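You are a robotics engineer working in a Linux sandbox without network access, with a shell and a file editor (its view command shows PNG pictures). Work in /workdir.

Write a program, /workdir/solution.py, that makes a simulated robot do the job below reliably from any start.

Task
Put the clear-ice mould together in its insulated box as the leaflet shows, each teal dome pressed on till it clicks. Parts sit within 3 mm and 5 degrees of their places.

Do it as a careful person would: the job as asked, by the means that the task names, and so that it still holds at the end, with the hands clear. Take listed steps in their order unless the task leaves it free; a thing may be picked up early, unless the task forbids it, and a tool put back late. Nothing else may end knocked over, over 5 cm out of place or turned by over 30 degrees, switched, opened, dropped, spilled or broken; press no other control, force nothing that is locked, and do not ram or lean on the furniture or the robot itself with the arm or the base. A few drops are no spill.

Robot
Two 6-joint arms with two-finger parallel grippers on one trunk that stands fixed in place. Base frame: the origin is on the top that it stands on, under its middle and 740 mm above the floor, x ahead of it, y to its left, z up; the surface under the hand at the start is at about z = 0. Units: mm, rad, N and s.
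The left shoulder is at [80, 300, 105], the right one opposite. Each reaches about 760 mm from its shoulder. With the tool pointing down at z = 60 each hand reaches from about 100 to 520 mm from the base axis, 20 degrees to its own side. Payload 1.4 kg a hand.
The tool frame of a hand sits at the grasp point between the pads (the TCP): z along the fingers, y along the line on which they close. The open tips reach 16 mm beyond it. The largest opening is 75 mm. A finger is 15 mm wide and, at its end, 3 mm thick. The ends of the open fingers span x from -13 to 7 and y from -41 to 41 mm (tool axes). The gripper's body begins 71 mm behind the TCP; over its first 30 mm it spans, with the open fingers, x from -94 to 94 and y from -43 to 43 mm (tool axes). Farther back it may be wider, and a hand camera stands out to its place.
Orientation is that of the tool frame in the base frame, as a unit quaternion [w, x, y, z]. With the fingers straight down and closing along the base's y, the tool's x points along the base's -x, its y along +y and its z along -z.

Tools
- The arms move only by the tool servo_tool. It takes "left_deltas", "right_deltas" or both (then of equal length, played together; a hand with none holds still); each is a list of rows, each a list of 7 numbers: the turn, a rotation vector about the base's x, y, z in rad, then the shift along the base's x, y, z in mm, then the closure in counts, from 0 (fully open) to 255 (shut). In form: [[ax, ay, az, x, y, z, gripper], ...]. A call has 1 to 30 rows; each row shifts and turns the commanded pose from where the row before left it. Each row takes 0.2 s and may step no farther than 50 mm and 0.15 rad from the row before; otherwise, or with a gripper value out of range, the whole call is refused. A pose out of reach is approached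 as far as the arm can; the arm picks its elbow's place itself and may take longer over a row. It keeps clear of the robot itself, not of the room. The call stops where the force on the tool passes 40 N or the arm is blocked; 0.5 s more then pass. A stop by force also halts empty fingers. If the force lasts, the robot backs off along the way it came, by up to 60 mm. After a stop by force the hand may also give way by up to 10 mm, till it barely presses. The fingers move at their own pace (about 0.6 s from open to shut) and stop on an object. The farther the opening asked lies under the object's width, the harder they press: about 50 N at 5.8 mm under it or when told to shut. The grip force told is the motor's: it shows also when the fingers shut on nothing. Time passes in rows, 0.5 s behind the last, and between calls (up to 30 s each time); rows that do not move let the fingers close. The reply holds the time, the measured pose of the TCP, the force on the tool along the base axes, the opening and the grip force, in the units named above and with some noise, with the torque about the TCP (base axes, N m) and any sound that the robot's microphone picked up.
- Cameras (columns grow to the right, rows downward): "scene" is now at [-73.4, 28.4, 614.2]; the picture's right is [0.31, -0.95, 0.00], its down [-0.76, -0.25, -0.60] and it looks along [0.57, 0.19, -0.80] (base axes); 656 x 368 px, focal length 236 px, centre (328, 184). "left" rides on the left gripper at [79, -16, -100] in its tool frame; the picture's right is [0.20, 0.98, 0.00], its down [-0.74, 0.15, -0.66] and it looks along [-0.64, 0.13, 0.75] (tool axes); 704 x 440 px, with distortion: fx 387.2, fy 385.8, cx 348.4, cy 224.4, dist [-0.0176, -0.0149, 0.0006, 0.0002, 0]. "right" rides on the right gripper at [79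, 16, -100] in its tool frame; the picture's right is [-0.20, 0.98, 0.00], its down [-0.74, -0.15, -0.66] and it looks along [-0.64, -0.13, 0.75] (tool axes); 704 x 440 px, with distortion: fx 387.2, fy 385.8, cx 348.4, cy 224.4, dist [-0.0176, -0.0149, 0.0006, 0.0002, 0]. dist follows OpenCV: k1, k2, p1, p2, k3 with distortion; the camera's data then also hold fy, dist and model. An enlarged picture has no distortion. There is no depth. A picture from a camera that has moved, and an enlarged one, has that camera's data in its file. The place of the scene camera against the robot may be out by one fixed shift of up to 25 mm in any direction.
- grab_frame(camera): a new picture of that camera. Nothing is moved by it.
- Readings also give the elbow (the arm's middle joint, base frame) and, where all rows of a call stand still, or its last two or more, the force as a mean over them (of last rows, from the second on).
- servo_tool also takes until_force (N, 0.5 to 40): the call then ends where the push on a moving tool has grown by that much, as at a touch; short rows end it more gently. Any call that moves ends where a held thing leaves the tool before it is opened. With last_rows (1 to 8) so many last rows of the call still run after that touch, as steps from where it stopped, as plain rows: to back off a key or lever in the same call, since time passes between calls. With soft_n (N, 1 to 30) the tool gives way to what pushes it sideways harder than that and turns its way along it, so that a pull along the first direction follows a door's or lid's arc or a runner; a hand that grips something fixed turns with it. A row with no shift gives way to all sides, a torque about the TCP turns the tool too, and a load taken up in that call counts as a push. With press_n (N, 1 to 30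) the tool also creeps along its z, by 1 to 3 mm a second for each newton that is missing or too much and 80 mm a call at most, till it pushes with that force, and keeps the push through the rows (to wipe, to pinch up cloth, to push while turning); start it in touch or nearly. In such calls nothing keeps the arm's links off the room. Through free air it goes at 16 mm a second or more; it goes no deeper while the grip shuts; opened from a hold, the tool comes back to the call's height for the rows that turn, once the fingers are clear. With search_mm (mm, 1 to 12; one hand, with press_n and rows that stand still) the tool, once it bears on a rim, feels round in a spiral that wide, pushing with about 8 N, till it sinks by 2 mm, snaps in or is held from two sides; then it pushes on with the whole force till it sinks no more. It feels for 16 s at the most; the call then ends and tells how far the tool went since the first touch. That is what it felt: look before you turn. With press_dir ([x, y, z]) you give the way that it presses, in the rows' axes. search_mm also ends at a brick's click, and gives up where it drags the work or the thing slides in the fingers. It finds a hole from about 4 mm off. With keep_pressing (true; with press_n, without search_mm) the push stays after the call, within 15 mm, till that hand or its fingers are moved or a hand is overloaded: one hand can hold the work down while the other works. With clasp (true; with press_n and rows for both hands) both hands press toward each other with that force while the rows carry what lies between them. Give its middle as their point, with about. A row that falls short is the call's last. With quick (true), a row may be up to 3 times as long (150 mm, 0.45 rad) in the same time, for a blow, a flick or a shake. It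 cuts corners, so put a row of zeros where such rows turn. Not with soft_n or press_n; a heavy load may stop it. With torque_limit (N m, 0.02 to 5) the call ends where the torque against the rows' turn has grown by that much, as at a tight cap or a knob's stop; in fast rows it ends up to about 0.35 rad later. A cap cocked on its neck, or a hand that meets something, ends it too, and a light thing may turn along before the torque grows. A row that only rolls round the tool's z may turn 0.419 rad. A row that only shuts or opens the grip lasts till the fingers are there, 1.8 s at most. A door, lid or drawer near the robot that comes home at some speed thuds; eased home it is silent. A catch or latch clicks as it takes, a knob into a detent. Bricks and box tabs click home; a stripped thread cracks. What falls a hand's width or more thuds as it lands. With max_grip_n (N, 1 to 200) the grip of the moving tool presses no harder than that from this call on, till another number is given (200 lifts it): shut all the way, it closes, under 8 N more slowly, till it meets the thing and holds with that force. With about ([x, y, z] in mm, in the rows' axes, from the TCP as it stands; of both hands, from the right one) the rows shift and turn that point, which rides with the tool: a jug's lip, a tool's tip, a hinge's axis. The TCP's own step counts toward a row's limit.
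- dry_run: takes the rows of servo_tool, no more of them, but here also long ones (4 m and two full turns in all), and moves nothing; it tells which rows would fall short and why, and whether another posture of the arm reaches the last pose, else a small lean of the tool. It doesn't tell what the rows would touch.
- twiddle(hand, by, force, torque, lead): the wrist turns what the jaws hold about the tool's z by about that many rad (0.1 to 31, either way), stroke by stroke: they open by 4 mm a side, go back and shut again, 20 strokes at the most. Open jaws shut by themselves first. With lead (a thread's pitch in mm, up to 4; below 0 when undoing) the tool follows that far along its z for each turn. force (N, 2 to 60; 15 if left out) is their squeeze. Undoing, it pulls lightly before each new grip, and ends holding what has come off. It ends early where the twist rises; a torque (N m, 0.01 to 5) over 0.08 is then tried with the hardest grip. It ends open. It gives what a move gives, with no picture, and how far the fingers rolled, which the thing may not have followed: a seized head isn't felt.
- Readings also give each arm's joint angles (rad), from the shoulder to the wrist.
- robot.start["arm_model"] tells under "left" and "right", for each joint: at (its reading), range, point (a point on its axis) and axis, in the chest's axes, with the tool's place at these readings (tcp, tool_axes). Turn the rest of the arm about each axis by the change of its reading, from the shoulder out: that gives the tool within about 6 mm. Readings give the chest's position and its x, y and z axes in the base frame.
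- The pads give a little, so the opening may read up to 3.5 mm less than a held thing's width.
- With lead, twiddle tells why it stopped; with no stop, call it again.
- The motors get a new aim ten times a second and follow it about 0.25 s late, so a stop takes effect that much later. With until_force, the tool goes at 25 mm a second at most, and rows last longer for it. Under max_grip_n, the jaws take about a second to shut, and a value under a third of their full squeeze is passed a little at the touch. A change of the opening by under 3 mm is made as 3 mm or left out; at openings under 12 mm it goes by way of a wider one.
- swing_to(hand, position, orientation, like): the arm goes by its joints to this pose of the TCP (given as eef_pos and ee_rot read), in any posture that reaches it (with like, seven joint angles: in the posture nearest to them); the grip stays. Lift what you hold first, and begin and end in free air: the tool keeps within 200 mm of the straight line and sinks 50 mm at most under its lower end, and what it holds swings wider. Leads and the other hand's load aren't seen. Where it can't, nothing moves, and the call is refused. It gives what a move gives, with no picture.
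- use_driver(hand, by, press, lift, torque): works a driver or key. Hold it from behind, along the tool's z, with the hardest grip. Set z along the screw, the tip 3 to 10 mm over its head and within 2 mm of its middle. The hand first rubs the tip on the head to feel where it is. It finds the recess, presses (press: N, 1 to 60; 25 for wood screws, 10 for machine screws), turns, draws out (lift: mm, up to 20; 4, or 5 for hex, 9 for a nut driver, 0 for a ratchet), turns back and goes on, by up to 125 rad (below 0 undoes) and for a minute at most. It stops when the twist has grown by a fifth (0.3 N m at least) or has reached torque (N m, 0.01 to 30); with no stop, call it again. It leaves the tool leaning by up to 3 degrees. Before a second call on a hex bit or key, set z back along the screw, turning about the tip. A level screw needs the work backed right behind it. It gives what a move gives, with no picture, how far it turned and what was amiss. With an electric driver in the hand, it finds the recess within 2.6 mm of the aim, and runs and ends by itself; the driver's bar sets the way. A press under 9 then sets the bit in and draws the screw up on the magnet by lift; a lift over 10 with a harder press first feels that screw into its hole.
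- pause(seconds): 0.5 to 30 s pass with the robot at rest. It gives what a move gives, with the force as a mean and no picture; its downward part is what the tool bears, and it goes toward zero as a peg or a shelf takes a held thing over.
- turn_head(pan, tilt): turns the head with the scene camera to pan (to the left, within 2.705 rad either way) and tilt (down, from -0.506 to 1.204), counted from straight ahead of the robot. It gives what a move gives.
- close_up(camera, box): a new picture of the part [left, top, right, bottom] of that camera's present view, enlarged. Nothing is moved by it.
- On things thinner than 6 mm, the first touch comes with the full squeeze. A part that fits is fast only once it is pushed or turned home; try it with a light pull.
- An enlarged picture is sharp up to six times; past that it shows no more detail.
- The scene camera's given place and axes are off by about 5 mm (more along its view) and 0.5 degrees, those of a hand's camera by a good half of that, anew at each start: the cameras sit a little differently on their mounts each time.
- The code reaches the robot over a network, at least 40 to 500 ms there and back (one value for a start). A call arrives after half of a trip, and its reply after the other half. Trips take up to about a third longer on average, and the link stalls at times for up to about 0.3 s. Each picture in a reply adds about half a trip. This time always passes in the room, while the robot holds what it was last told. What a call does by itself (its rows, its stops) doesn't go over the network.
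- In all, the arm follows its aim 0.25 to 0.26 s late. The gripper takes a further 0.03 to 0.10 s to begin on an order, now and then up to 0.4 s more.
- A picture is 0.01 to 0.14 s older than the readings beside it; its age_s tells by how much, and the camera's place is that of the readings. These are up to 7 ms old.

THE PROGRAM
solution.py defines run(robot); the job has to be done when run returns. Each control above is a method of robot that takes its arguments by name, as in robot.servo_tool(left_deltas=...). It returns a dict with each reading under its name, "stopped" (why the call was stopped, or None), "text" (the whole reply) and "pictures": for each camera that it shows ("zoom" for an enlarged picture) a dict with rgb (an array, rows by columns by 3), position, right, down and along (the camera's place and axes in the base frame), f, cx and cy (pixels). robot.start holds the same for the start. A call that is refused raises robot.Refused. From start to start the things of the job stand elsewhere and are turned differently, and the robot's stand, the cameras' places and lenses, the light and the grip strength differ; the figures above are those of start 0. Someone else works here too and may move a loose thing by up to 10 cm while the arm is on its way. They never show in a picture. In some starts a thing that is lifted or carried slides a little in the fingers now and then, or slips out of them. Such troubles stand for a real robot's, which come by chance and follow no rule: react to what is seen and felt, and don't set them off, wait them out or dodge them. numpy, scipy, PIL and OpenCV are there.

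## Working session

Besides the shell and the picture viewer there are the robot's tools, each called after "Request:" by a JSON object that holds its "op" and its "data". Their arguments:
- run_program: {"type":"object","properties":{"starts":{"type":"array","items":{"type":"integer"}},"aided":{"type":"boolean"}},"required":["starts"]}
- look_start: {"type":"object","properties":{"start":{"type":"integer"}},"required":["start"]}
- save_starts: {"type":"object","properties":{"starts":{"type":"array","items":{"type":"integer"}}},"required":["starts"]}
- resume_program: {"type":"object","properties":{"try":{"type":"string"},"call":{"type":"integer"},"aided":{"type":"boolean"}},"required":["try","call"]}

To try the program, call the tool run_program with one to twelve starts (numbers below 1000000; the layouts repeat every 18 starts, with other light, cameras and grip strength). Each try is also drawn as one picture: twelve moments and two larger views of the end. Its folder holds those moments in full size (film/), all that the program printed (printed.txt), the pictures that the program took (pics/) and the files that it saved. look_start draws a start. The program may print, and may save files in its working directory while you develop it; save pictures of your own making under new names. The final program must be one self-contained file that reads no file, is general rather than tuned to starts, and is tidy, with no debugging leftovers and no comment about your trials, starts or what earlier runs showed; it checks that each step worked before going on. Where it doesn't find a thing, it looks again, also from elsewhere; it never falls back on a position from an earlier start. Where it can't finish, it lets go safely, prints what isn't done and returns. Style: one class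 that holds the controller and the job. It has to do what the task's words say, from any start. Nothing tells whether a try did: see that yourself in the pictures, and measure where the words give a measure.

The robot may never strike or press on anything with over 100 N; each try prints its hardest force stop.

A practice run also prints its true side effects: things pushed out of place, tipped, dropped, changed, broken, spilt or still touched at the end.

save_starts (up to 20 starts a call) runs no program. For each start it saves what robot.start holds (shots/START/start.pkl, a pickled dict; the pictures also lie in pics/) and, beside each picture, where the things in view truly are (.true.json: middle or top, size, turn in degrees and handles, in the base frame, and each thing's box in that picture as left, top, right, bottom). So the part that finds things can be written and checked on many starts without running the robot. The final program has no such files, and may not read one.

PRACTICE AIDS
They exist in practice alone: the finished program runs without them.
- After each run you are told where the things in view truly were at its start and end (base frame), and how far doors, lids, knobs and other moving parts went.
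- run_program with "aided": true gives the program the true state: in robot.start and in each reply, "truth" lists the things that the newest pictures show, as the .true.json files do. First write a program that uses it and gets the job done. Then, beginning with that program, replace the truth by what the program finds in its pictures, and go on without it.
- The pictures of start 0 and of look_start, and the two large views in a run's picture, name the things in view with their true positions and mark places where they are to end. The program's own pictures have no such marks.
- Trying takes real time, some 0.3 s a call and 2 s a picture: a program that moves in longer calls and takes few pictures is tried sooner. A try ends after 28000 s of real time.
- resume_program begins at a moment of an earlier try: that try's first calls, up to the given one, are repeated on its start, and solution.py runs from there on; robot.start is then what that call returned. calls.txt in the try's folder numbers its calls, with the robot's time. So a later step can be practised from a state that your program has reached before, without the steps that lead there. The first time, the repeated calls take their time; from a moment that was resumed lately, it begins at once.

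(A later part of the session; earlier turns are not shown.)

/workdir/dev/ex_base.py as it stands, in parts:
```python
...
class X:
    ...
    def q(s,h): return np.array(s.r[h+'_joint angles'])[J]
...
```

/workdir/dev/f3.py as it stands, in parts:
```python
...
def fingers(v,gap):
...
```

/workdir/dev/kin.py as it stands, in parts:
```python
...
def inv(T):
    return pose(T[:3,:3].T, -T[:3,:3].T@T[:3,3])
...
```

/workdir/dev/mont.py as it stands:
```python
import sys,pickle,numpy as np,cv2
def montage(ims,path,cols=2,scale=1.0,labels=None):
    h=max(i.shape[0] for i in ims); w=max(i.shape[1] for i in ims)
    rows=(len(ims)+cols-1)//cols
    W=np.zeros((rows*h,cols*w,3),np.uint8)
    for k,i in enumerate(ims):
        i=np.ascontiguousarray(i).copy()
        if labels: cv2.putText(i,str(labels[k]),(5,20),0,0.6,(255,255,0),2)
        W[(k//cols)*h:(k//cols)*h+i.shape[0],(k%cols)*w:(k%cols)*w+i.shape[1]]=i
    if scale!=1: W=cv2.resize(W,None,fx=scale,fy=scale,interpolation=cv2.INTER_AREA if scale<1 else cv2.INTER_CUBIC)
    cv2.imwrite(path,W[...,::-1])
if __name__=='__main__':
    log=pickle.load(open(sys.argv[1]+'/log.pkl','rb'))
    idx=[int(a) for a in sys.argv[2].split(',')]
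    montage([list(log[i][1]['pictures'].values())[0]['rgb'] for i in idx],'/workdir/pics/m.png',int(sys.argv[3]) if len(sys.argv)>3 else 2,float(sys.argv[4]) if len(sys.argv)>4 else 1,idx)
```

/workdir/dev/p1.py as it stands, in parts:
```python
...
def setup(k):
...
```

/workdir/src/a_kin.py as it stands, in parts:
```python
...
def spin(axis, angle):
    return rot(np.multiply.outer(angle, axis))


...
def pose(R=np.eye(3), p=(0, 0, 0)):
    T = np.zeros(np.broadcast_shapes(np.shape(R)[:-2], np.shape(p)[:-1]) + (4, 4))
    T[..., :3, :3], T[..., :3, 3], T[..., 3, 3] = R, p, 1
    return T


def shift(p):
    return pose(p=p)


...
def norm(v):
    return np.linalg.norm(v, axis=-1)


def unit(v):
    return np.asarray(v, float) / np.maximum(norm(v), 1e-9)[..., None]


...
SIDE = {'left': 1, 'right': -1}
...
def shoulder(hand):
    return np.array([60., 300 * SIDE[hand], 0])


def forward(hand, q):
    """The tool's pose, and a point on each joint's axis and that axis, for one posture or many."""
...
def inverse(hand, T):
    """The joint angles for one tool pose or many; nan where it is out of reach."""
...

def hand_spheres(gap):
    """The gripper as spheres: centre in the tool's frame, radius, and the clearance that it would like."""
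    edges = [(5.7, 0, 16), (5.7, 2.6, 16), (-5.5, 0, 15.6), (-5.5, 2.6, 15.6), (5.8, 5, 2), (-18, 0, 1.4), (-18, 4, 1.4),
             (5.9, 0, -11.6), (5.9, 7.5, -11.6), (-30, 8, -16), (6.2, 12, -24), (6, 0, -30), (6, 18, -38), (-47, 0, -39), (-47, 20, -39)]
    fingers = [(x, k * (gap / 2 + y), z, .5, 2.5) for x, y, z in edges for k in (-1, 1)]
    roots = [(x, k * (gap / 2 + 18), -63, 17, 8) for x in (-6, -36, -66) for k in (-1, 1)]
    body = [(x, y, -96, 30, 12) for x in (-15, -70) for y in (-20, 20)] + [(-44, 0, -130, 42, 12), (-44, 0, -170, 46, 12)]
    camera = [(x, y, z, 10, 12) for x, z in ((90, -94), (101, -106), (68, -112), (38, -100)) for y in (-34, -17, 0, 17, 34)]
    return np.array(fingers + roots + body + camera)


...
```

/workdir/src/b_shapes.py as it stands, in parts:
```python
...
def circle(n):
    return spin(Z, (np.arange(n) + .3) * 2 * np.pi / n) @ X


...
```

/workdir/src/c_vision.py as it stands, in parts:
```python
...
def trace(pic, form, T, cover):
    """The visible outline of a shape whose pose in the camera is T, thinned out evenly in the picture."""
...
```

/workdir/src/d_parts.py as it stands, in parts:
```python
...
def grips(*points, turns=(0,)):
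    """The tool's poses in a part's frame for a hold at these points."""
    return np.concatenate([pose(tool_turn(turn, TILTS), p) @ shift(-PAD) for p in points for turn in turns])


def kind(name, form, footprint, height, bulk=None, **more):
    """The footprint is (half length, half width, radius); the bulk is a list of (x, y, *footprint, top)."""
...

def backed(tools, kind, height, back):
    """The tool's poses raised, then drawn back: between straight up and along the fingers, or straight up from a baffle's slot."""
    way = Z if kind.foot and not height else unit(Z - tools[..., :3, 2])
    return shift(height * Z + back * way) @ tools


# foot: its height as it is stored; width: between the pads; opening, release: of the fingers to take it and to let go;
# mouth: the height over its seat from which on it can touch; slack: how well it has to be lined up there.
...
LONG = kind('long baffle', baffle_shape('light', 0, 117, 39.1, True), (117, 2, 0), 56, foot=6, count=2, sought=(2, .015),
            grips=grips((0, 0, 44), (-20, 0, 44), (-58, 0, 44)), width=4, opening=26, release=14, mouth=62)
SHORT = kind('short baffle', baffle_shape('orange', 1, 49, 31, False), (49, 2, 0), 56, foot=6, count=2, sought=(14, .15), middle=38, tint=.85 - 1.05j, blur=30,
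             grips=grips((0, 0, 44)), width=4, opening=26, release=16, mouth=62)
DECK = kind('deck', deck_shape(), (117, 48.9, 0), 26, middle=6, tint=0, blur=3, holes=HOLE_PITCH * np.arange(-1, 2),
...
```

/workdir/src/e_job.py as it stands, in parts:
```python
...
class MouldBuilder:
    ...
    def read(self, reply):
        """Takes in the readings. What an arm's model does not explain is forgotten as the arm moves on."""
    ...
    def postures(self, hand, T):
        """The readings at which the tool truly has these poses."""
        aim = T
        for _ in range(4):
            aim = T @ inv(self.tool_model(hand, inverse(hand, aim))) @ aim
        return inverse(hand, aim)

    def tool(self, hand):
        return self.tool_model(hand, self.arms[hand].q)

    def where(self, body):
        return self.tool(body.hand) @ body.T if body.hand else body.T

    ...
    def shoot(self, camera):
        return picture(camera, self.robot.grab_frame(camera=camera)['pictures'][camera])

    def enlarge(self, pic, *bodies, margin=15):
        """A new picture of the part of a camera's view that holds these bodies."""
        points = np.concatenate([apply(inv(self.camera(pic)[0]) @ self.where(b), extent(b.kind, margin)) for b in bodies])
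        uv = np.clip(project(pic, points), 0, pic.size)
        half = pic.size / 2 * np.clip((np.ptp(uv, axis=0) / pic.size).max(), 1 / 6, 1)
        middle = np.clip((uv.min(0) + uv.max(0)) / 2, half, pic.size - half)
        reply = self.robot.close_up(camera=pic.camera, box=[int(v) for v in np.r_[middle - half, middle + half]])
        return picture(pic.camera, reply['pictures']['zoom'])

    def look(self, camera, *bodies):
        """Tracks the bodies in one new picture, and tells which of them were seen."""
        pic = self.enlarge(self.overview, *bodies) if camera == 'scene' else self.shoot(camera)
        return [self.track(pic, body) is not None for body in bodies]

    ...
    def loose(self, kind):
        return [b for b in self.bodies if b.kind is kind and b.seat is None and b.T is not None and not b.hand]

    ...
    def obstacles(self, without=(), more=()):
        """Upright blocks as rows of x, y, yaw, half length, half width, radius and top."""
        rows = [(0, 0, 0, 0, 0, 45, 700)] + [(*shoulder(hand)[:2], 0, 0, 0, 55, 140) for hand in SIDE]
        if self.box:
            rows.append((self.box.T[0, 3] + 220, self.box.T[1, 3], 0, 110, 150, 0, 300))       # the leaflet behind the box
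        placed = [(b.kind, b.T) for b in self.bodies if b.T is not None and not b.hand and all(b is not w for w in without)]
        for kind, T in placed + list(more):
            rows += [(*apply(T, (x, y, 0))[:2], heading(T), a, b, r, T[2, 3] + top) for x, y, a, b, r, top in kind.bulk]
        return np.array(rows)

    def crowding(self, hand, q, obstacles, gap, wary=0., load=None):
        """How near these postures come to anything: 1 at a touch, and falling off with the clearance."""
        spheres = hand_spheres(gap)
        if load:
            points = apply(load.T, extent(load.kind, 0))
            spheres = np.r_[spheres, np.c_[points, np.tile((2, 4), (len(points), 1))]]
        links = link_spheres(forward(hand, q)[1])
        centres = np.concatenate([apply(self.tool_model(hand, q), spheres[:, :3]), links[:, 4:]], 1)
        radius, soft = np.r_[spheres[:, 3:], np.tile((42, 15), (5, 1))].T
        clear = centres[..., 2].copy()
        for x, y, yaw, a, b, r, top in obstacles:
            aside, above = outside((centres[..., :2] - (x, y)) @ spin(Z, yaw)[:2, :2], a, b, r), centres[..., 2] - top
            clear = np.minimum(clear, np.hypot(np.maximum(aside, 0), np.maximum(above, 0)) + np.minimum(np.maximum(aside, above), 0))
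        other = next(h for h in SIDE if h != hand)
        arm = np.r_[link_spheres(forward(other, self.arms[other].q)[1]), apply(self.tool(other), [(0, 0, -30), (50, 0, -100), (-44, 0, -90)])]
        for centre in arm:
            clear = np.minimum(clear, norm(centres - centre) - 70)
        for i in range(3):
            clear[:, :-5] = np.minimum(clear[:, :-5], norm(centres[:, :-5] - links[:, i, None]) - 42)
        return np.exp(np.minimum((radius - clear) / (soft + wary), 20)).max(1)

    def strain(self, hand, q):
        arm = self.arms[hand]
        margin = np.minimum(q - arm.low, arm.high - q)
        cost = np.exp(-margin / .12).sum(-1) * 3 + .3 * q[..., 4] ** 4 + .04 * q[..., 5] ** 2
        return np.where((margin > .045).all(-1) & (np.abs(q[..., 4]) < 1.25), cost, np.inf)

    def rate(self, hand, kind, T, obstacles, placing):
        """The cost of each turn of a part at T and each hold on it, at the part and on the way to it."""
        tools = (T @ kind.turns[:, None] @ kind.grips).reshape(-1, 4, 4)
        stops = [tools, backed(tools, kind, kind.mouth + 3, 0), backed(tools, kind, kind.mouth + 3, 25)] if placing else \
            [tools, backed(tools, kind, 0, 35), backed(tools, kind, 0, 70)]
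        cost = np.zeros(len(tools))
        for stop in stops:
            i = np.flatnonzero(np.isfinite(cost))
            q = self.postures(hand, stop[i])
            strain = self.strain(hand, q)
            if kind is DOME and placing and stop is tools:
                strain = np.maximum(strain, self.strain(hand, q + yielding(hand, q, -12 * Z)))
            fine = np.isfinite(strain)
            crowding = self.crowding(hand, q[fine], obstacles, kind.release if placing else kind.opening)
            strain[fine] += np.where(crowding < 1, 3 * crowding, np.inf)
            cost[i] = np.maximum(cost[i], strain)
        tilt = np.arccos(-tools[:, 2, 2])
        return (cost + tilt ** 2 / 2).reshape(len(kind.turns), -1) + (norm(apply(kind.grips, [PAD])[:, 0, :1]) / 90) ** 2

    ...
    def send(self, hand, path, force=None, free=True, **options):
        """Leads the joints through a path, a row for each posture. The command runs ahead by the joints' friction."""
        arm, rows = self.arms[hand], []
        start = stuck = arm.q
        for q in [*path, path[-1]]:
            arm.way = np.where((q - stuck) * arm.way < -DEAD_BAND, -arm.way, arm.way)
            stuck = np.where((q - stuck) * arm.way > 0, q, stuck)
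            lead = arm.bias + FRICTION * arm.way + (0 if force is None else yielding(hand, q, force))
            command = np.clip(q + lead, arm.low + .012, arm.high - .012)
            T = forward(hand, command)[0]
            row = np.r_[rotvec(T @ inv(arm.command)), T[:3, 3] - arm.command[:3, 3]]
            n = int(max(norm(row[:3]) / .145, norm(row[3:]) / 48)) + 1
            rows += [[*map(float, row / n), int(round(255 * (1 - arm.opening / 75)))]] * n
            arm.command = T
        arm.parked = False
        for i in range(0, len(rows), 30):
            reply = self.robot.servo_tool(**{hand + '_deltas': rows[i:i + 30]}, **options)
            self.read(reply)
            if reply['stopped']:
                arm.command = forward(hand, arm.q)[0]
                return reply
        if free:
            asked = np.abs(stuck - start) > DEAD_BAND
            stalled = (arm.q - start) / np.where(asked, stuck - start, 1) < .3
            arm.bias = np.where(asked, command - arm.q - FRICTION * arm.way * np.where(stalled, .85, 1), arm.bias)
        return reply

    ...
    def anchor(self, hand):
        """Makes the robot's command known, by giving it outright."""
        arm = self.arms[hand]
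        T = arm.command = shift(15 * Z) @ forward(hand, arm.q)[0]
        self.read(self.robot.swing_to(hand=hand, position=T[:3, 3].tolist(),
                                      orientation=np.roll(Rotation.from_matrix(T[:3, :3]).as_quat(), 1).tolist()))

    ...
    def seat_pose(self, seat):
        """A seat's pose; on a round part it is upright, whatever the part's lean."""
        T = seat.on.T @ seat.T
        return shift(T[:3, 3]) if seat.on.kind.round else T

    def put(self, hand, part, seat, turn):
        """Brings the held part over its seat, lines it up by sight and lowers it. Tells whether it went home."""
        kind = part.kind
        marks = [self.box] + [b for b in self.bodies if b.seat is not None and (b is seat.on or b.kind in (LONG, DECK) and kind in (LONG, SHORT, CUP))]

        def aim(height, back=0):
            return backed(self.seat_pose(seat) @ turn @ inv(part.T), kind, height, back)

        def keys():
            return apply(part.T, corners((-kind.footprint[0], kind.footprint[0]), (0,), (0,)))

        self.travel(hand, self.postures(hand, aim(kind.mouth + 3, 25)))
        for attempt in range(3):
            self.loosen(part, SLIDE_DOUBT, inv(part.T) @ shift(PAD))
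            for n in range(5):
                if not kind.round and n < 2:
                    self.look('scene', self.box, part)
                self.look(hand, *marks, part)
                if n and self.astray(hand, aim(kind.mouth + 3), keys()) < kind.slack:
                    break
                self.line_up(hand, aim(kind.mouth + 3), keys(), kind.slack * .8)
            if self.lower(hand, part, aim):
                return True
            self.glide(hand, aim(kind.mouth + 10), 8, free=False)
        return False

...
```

```bash
cd /workdir/src; python3 - <<'E'
s=open('d_parts.py').read()
s=s.replace("grips((0, 0, 44), (-20, 0, 44), (-58, 0, 44))","grips((0, 0, 42), (-20, 0, 42), (20, 0, 42), (60, 0, 42))")
s=s.replace("grips=grips((0, 0, 44)),","grips=grips((0, 0, 43), (15, 0, 43)),")
a=s.index("def backed("); b=s.index("# foot: its")
s=s[:a]+'''def over(seat, kind, height):
    """A part's pose on its way down to a seat. A long baffle starts out leaning toward the robot, which eases the wrist."""
    slant = np.radians(5) * np.sign(seat[:2, 1] @ seat[:2, 3]) * np.clip(height / kind.mouth, 0, 1) * (kind is LONG)
    return shift(height * Z) @ seat @ pose(spin(X, slant))


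def backed(tools, back, upright=False):
    """The tool's poses drawn back, either straight up or halfway between that and along the fingers."""
    return shift(back * (Z if upright else unit(Z - tools[..., :3, 2]))) @ tools


'''+s[b:]
open('d_parts.py','w').write(s)
s=open('e_job.py').read()
s=s.replace('''        tools = (T @ kind.turns[:, None] @ kind.grips).reshape(-1, 4, 4)
        stops = [tools, backed(tools, kind, kind.mouth + 3, 0), backed(tools, kind, kind.mouth + 3, 25)] if placing else \\
            [tools, backed(tools, kind, 0, 35), backed(tools, kind, 0, 70)]
''','''        holds = (kind.turns[:, None] @ kind.grips).reshape(-1, 4, 4)
        tools, ready = T @ holds, over(T, kind, kind.mouth + 3) @ holds
        stops = [tools, ready, backed(ready, 20)] if placing else [tools] + [backed(tools, back, kind.foot) for back in (35, 70)]
''')
import re
s=re.sub(r"backed\(([^()]*(?:\([^()]*\))?[^()]*), kind, 0, (\w+)\)",r"backed(\1, \2, kind.foot)",s)
s=s.replace("return backed(self.seat_pose(seat) @ turn @ inv(part.T), kind, height, back)","return backed(over(self.seat_pose(seat), kind, height) @ turn @ inv(part.T), back)").replace("aim(kind.mouth + 3, 25)","aim(kind.mouth + 3, 20)")
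s=s.replace("[(*shoulder(hand)[:2], 0, 0, 0, 55, 140)","[(*shoulder(hand)[:2], 0, 0, 0, 50, 130)")
s=s.replace("return (cost + tilt ** 2 / 2)","return (cost + tilt ** 2 / 2 + 2 * np.maximum(tilt - .55, 0))")
open('e_job.py','w').write(s)
E
grep -n "backed(" e_job.py | cut -c1-150; cd ../dev; sed -i "s/'abc'/'abcd'/" p1.py;  (python3 p1.py 0 1 2 3 > /tmp/a.txt 2>&1 &  python3 p1.py 4 7 12 17 >/tmp/b.txt 2>&1; wait); cat /tmp/a.txt /tmp/b.txt
```

```text
267:        stops = [tools, ready, backed(ready, 20)] if placing else [tools] + [backed(tools, back, kind.foot) for back in (35, 70)]
375:        self.travel(hand, self.postures(hand, backed(part.T @ hold, 70, kind.foot)), kind.opening)
382:                self.line_up(hand, backed(part.T @ hold, 28, kind.foot), [PAD], 2)
383:            self.glide(hand, backed(part.T @ hold, back, kind.foot), 12)
389:            self.glide(hand, backed(self.tool(hand), 70, kind.foot))
397:        self.glide(hand, backed(start, 18, kind.foot), 6, free=False)
398:        self.glide(hand, backed(start, 70, kind.foot))
412:            return backed(over(self.seat_pose(seat), kind, height) @ turn @ inv(part.T), back)
459:        self.glide(hand, backed(start, 24, kind.foot), 8, free=False)
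460:        self.glide(hand, backed(start, 70, kind.foot))
[[ -0.47  -0.87   0.17 163.66]
 [ -0.81   0.5    0.3  480.71]
 [ -0.34   0.    -0.94 196.34]
 [  0.     0.     0.     1.  ]]
0 [460  50] l+30b:1.4 l+18a:1.0 | l+30a:0.5 l+30a:0.4 | l+18b:1.1 | r+21a:1.1 r+27a:1.1 l+15a:0.8 | r+21a:2.1 r+27a:2.4 r+36a:3.0 | r+27a:0.5 l+33a:0.9 l+27a:0.6 11
1 [460   0] l+30b:1.6 l+21a:1.0 | l+27a:0.7 l+36a:0.9 | r+21a:1.1 | r+24a:1.1 r+30a:1.3 r+18a:0.9 | r+24a:2.2 r+18a:2.0 r+30a:2.5 | r+30a:0.6 l+27a:0.7 r+27a:0.5 8
2 [460 100] l+30b:1.4 l+18a:0.9 | l+30a:0.4 l+24a:0.4 | l+15b:1.0 | r+24a:1.1 r+33a:1.5 l+30a:1.5 | r+27a:2.3 l+21a:2.1 l+15a:1.9 | r+30a:0.6 l+36a:1.3 l+24a:0.6 8
3 [460 150] l+27a:1.5 l+18a:1.0 | l+27a:0.3 l+24a:0.3 | l+12b:1.0 | r+30a:1.7 l+24a:1.1 l+18a:0.9 | r+30a:2.4 l+15a:1.9 l+12a:1.8 | r+36a:1.0 l+27a:0.6 l+24a:0.6 9
4 [460 150] l+27a:1.5 l+18a:1.0 | l+30a:0.8 l+24a:0.3 | l+12b:1.1 | r+27a:1.4 l+33a:2.1 l+27a:1.2 | r+36a:3.1 l+21a:2.1 l+12a:1.8 | l+27a:0.6 l+27a:0.6 l+21a:0.8 12
7 [410 150] l+18a:1.0 l+12a:1.0 | X(196,359>110) l+24a:0.3 | l+6b:1.0 | r+24a:1.2 l+15a:0.8 l+12a:1.2 | r+24a:2.3 l+24a:2.1 l+15a:1.8 | r+30a:1.0 l+30a:0.5 l+30a:0.8 9
12 [410 400] l+24a:1.2 l+27a:1.2 | l+27a:0.5 l+24a:0.3 | l+3a:0.9 | l+30a:1.5 l+12a:0.7 l+9a:0.9 | l+12a:1.8 l+9a:1.7 l-12a:2.1 | l+24a:0.7 l+21a:0.4 l+21a:0.4 9
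17 [460 150] l+27a:1.5 l+18a:1.0 | l+27a:0.3 l+24a:0.3 | l+9b:1.5 | r+33a:1.9 l+18a:1.4 l+15a:0.9 | r+30a:2.4 l+33a:2.6 l+27a:2.2 | l+30a:0.6 l+27a:0.5 l+24a:0.5 8
```

```bash
cd /workdir/dev; cat > p2.py <<'E'
from p1 import *
j=setup(7)
for b in j.loose(LONG): b.T=None
p=min(j.loose(SHORT),key=lambda b:b.T[0,3]); np.set_printoptions(precision=1,linewidth=250)
print(np.degrees(TILTS).round().astype(int)); print(j.rate('left',SHORT,p.T,j.obstacles([p]),False).reshape(4,-1))
tools=p.T@SHORT.turns[1]@SHORT.grips[len(TILTS):]; q=j.postures('left',tools); print(j.strain('left',q)); print(j.crowding('left',q,j.obstacles([p]),26));print(j.crowding('left',q,j.obstacles([p])[:1],26)); print(q[[6,12,16]])
print(j.rate('left',SHORT,j.box.T@STEPS[1][2][0],j.obstacles([p]),True).reshape(4,-1))
E
python3 p2.py
```

```text
[-30 -27 -24 -21 -18 -15 -12  -9  -6  -3   0   3   6   9  12  15  18  21  24  27  30  33  36  39  42  45  48]
[[inf inf inf inf inf inf inf inf inf inf inf inf inf inf inf inf inf inf inf inf inf inf inf inf inf inf inf]
 [inf inf inf inf inf inf inf inf inf inf inf inf inf inf inf inf inf inf inf inf inf inf inf inf inf inf inf]
 [inf inf inf inf inf inf 3.  inf inf inf inf inf inf inf inf inf inf inf inf inf inf inf inf inf inf inf inf]
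 [inf inf inf inf inf inf 2.6 2.2 2.3 2.8 inf inf inf inf inf inf inf inf inf inf inf inf inf inf inf inf inf]]
[0.8 0.6 0.5 0.4 0.3 0.2 0.2 0.1 0.1 0.1 0.1 0.1 0.1 0.1 0.  0.  0.1 0.1 0.1 0.1 0.1 0.1 0.2 0.2 0.3 0.3 0.4]
[ 0.2  0.2  0.1  0.1  0.2  0.3  0.4  0.5  0.7  0.9  1.1  1.2  1.3  1.3  1.8  2.9  4.9  6.3  8.2 15.1 21.1 22.  22.4 22.5 22.5 22.3 22.3]
[0.2 0.2 0.1 0.1 0.2 0.3 0.4 0.5 0.7 0.9 1.1 1.2 1.3 1.3 1.2 1.  0.8 0.6 0.5 0.3 0.2 0.2 0.1 0.1 0.1 0.1 0.1]
[[ 0.3 -0.   0.6 -0.4  0.  -0.2]
 [ 0.3 -0.3  0.8 -0.5 -0.  -0.3]
 [ 0.4 -0.6  0.9 -0.6 -0.1 -0.4]]
[[inf inf inf inf inf inf inf inf inf inf inf inf 2.  1.1 0.6 0.4 0.2 0.2 0.1 0.1 0.2 0.3 0.4 0.6 0.8 1.  1.3]
 [inf inf inf inf inf inf inf inf inf inf inf inf 3.7 2.  1.1 0.6 0.4 0.3 0.2 0.2 0.2 0.3 0.5 0.7 0.9 1.1 1.3]
 [inf inf inf inf inf inf inf inf inf inf inf inf inf inf inf inf inf inf inf inf inf inf inf inf inf inf inf]
 [inf inf inf inf inf inf inf inf inf inf inf inf inf inf inf inf inf inf inf inf inf inf inf inf inf inf inf]]
```

```bash
cd /workdir/src; python3 - <<'E'
s=open('a_kin.py').read()
s=s.replace("def hand_spheres(gap):","def hand_spheres(hand, gap):")
s=s.replace("camera = [(x, y, z, 10, 12) for x, z in ((90, -94), (101, -106), (68, -112), (38, -100)) for y in (-34, -17, 0, 17, 34)]",
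"camera = [(x, y * SIDE[hand], z, 10, 12) for x, z in ((90, -94), (101, -106), (68, -112), (38, -100)) for y in (-33, -16, 1)]")
open('a_kin.py','w').write(s)
s=open('e_job.py').read()
s=s.replace("hand_spheres(gap)","hand_spheres(hand, gap)").replace("links[:, i, None]) - 42)","links[:, i, None]) - 35)")
open('e_job.py','w').write(s)
E
cd ../dev; cat > tail.py <<'E'


# ======== dev harness
import pickle, time, traceback, copy, os, zlib, base64
np.set_printoptions(precision=1, suppress=True, linewidth=200)
_fit = fit_outline
LAST = {}
def fit_outline(*a):
    LAST['fit'] = f = _fit(*a); LAST['args'] = a
    return f
class Proxy:
    def __init__(s, robot, job):
        s.r, s.job, s.n, s.start, s.Refused, s.t, s.truth = robot, job, 0, robot.start, robot.Refused, 0, {}
    def __getattr__(s, name):
        def call(**kw):
            r = getattr(s.r, name)(**kw); s.n += 1; s.t = r.get('time_s', s.t); s.last = r
            extra = [l for l in r['text'].split('\n') if l and not l.startswith(('time_s', 'left_', 'right_', 'chest', 'head pan', 'left joints', 'right joints'))]
            if name in ('servo_tool', 'swing_to') and (extra or r['stopped']): s.job.note('  !!', name, r['stopped'], ' / '.join(extra)[:300])
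            if 'truth' in r and name in ('grab_frame', 'close_up'): s.truth = r['truth']
            return r
        return call
def brief(T):
    return '(%.1f %.1f %.1f|%.1f %.1f %.1f)' % (*T[:3, 3], *np.degrees(Rotation.from_matrix(T[:3, :3]).as_euler('xyz')))
class Dev(MouldBuilder):
    def __init__(s, robot):
        s.f = open('log.txt', 'w'); s.moves = []; s.k = 0; s.t0 = time.time(); s.drawn = None
        p = Proxy(robot, s)
        if RESUME:
            s.robot = p; st = pickle.loads(zlib.decompress(base64.b64decode(RESUME))); s.restore(st); s.read(robot.start)
        else: super().__init__(p)
    def note(s, *a):
        print('[%d %.0f]' % (s.robot.n, s.robot.t), *a, file=s.f, flush=True)
    def state(s):
        st = copy.deepcopy({k: v for k, v in s.__dict__.items() if k not in ('f', 'moves', 'k', 't0', 'robot', 'drawn', 'overview')}, {id(k): k.name for k in (BOX, *[x[0] for x in STEPS])})
        if hasattr(s, 'overview'): st['overview'] = Record(**{**s.overview.__dict__, 'rgb': None, 'planes': {}})
        return st
    def restore(s, st):
        kinds = {k.name: k for k in (BOX, *[x[0] for x in STEPS])}
        for b in st['bodies']: b.kind = kinds[b.kind]
        s.__dict__.update(st)
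    def send(s, hand, path, force=None, free=True, **o):
        a = s.arms[hand]; q0 = a.q.copy(); b0 = a.bias.copy(); w0 = a.way.copy(); r = super().send(hand, path, force, free, **o)
        cq = inverse(hand, a.command); e = forward(hand, a.q)[0][:3, 3] - forward(hand, path[-1])[0][:3, 3]
        s.moves.append(dict(n=s.robot.n, hand=hand, q0=q0, path=np.array(path), q=a.q.copy(), cmd=cq, way=a.way.copy(), way0=w0, bias=b0, force=force, free=free, F=a.force))
        s.note('    move', hand[0], len(path), 'z %.1f' % s.tool(hand)[2, 3], 'e', e, 'eq', np.round((a.q - path[-1]) * 1e3).astype(int), 'b', np.round(a.bias * 1e3).astype(int), 'F', np.round(a.force).astype(int), 'gap', a.gap, '' if force is None else 'push %.0f' % norm(force))
        return r
    def flush(s):
        if s.drawn: cv2.imwrite('o%03d.jpg' % s.drawn[2], s.drawn[1][..., ::-1], [1, 90])
    def track(s, pic, body, *a, **k):
        if not s.drawn or s.drawn[0] is not pic:
            s.flush(); s.k += 1; s.drawn = (pic, pic.rgb.copy(), s.k)
            cv2.imwrite('p%03d.png' % s.k, pic.rgb[..., ::-1])
        if body.index:
            pickle.dump((s.state(), Record(**{**pic.__dict__, 'rgb': None, 'planes': {}}), [b is body for b in s.bodies].index(True)), open('s%03d_%d.pkl' % (s.k, body.index.start), 'wb'))
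        r = super().track(pic, body, *a, **k); f = LAST['fit']
        if f:
            for p, h in zip(f.trace.uv, f.trace.hit): cv2.circle(s.drawn[1], tuple(np.round(p).astype(int).tolist()), 1, ((0, 255, 0) if r else (255, 255, 0)) if h else (255, 0, 0), 1)
        name = getattr(body.kind, 'name', 'fingers')
        s.note('  o%03d' % s.k, pic.camera, name, 'held' if body.hand else '', 'OK' if r else 'FAIL', f and 'share %.2f hits %d u2 %.1f d %s %s' % (f.share, f.hits, f.u @ f.u, np.degrees(f.root @ f.u)[:3], (f.root @ f.u)[3:]), brief(s.where(body)) if r and body.index else '')
        return r
    def plan(s, kind, seats):
        pickle.dump(s.state(), open('state_%d.pkl' % s.robot.n, 'wb'))
        if kind.name == STOP: raise RuntimeError('dev stop')
        p = super().plan(kind, seats)
        s.note('PLAN', kind.name, p.hand, 'tilt %.0f' % np.degrees(TILTS[p.grip % len(TILTS)]), 'grip', p.grip // len(TILTS), 'cost %.1f' % p.cost, brief(p.part.T), '->', brief(s.seat_pose(p.seat)))
        return p
def _wrap(name):
    def f(s, *a, **k):
        r = getattr(super(Dev, s), name)(*a, **k); s.note(name.upper(), r)
        return r
    setattr(Dev, name, f)
for _n in ('pick', 'put', 'lower', 'press', 'seated', 'survey', 'let_go'):
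    if hasattr(MouldBuilder, _n): _wrap(_n)
def run(robot):
    j = Dev(robot)
    if RESUME: j.survey = lambda: None
    try: j.run()
    except Exception:
        j.note(traceback.format_exc()); print(traceback.format_exc()[-400:])
    j.flush(); pickle.dump(j.moves, open('moves.pkl', 'wb'))
    print('calls', j.robot.n, 'robot s', j.robot.t, 'real s', round(time.time() - j.t0))
E
cat > mk.py <<'E'
"""mk.py [stop=kind] [resume=path] [final]"""
import sys,glob,zlib,base64
o=dict(a.split('=') if '=' in a else (a,1) for a in sys.argv[1:])
s=''.join(open(f).read() for f in sorted(glob.glob('/workdir/src/[a-z]_*.py')))
if 'final' not in o:
    res=base64.b64encode(zlib.compress(open(o['resume'],'rb').read())).decode() if 'resume' in o else ''
    s+='\nSTOP=%r\nRESUME=%r\n'%(o.get('stop',''),res)+open('/workdir/dev/tail.py').read()
    if 'extra' in o: s+=open(o['extra']).read()
compile(s,'solution.py','exec'); open('/workdir/solution.py','w').write(s)
E
cat > ov.py <<'E'
import sys,glob,cv2,os
from mont import montage
d=glob.glob('/workdir/runs/%s*'%sys.argv[1])[0]; idx=sys.argv[2].split(',')
ims=[cv2.imread(d+('/p%03d.png'%int(i[1:]) if i[0]=='p' else '/o%03d.jpg'%int(i)))[...,::-1] for i in idx]
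if os.path.exists('/workdir/pics/m.png'): os.remove('/workdir/pics/m.png')
montage(ims,'/workdir/pics/m.png',int(sys.argv[3]) if len(sys.argv)>3 else 2,float(sys.argv[4]) if len(sys.argv)>4 else 1,idx)
E
python3 p1.py 7; python3 mk.py stop=deck
```

```text
7 [410 150] l+18a:1.0 l+12a:1.0 | X(196,359>110) l+24a:0.3 | l+6b:0.9 | r+24a:1.2 l+15a:0.8 l+12a:1.1 | r+24a:2.3 l+24a:2.1 l+15a:1.8 | r+30a:1.0 l+30a:0.5 l+30a:0.8 9
```

Request:
{"op": "run_program", "data": {"starts": [9]}}

```text
start 9: the program ran to its end; ended at 240 s after 195 calls; force stops 0; side effects: none; picture: runs/008_start9/film.png
truly, at the start (base frame, mm): long baffle middle [362.0, 442.0, 34.0], turned -160.0 degrees; short baffle middle [325.0, 351.0, 34.0], turned -160.0 degrees; long baffle middle [374.0, 408.0, 34.0], turned -160.0 degrees; short baffle middle [449.0, 397.0, 34.0], turned -160.0 degrees; mould deck middle [250.0, 150.0, 13.0], turned -90.0 degrees; lower ball mould middle [288.0, -33.0, 16.0], turned 84.0 degrees; overflow vent middle [40.0, -86.0, 13.0], turned 108.0 degrees; lower ball mould middle [417.0, -46.0, 16.0], turned -173.0 degrees; overflow vent middle [142.0, -224.0, 13.0], turned 57.0 degrees; lower ball mould middle [355.0, -140.0, 16.0], turned 159.0 degrees; overflow vent middle [238.0, -148.0, 13.0], turned 5.0 degrees; upper ball mould middle [145.0, 195.0, 18.0], turned 93.0 degrees; upper ball mould middle [250.0, -238.0, 18.0], turned -4.0 degrees; upper ball mould middle [549.0, -153.0, 18.0], turned 114.0 degrees; button plate middle [390.0, -265.0, 17.0], turned 0.0 degrees; plate rest middle [390.0, -265.0, 7.0], turned 0.0 degrees
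truly, at the end (base frame, mm): long baffle middle [379.0, 150.0, 44.0], turned 90.0 degrees; short baffle middle [325.0, 351.0, 34.0], turned -160.0 degrees; long baffle middle [441.0, 149.0, 44.0], turned 90.0 degrees; short baffle middle [449.0, 397.0, 34.0], turned -160.0 degrees; mould deck middle [250.0, 150.0, 13.0], turned -90.0 degrees; lower ball mould middle [288.0, -33.0, 16.0], turned 84.0 degrees; overflow vent middle [40.0, -86.0, 13.0], turned 108.0 degrees; lower ball mould middle [417.0, -46.0, 16.0], turned -173.0 degrees; overflow vent middle [142.0, -224.0, 13.0], turned 57.0 degrees; lower ball mould middle [355.0, -140.0, 16.0], turned 159.0 degrees; overflow vent middle [238.0, -148.0, 13.0], turned 5.0 degrees; upper ball mould middle [145.0, 195.0, 18.0], turned 93.0 degrees; upper ball mould middle [250.0, -238.0, 18.0], turned -4.0 degrees; upper ball mould middle [549.0, -153.0, 18.0], turned 114.0 degrees; valve spring middle [216.0, -481.0, 16.0], turned 90.0 degrees; valve spring middle [216.0, -437.0, 16.0], turned 90.0 degrees
Not finished: a short baffle could not be placed
calls 195 robot s 240.0 real s 457
```

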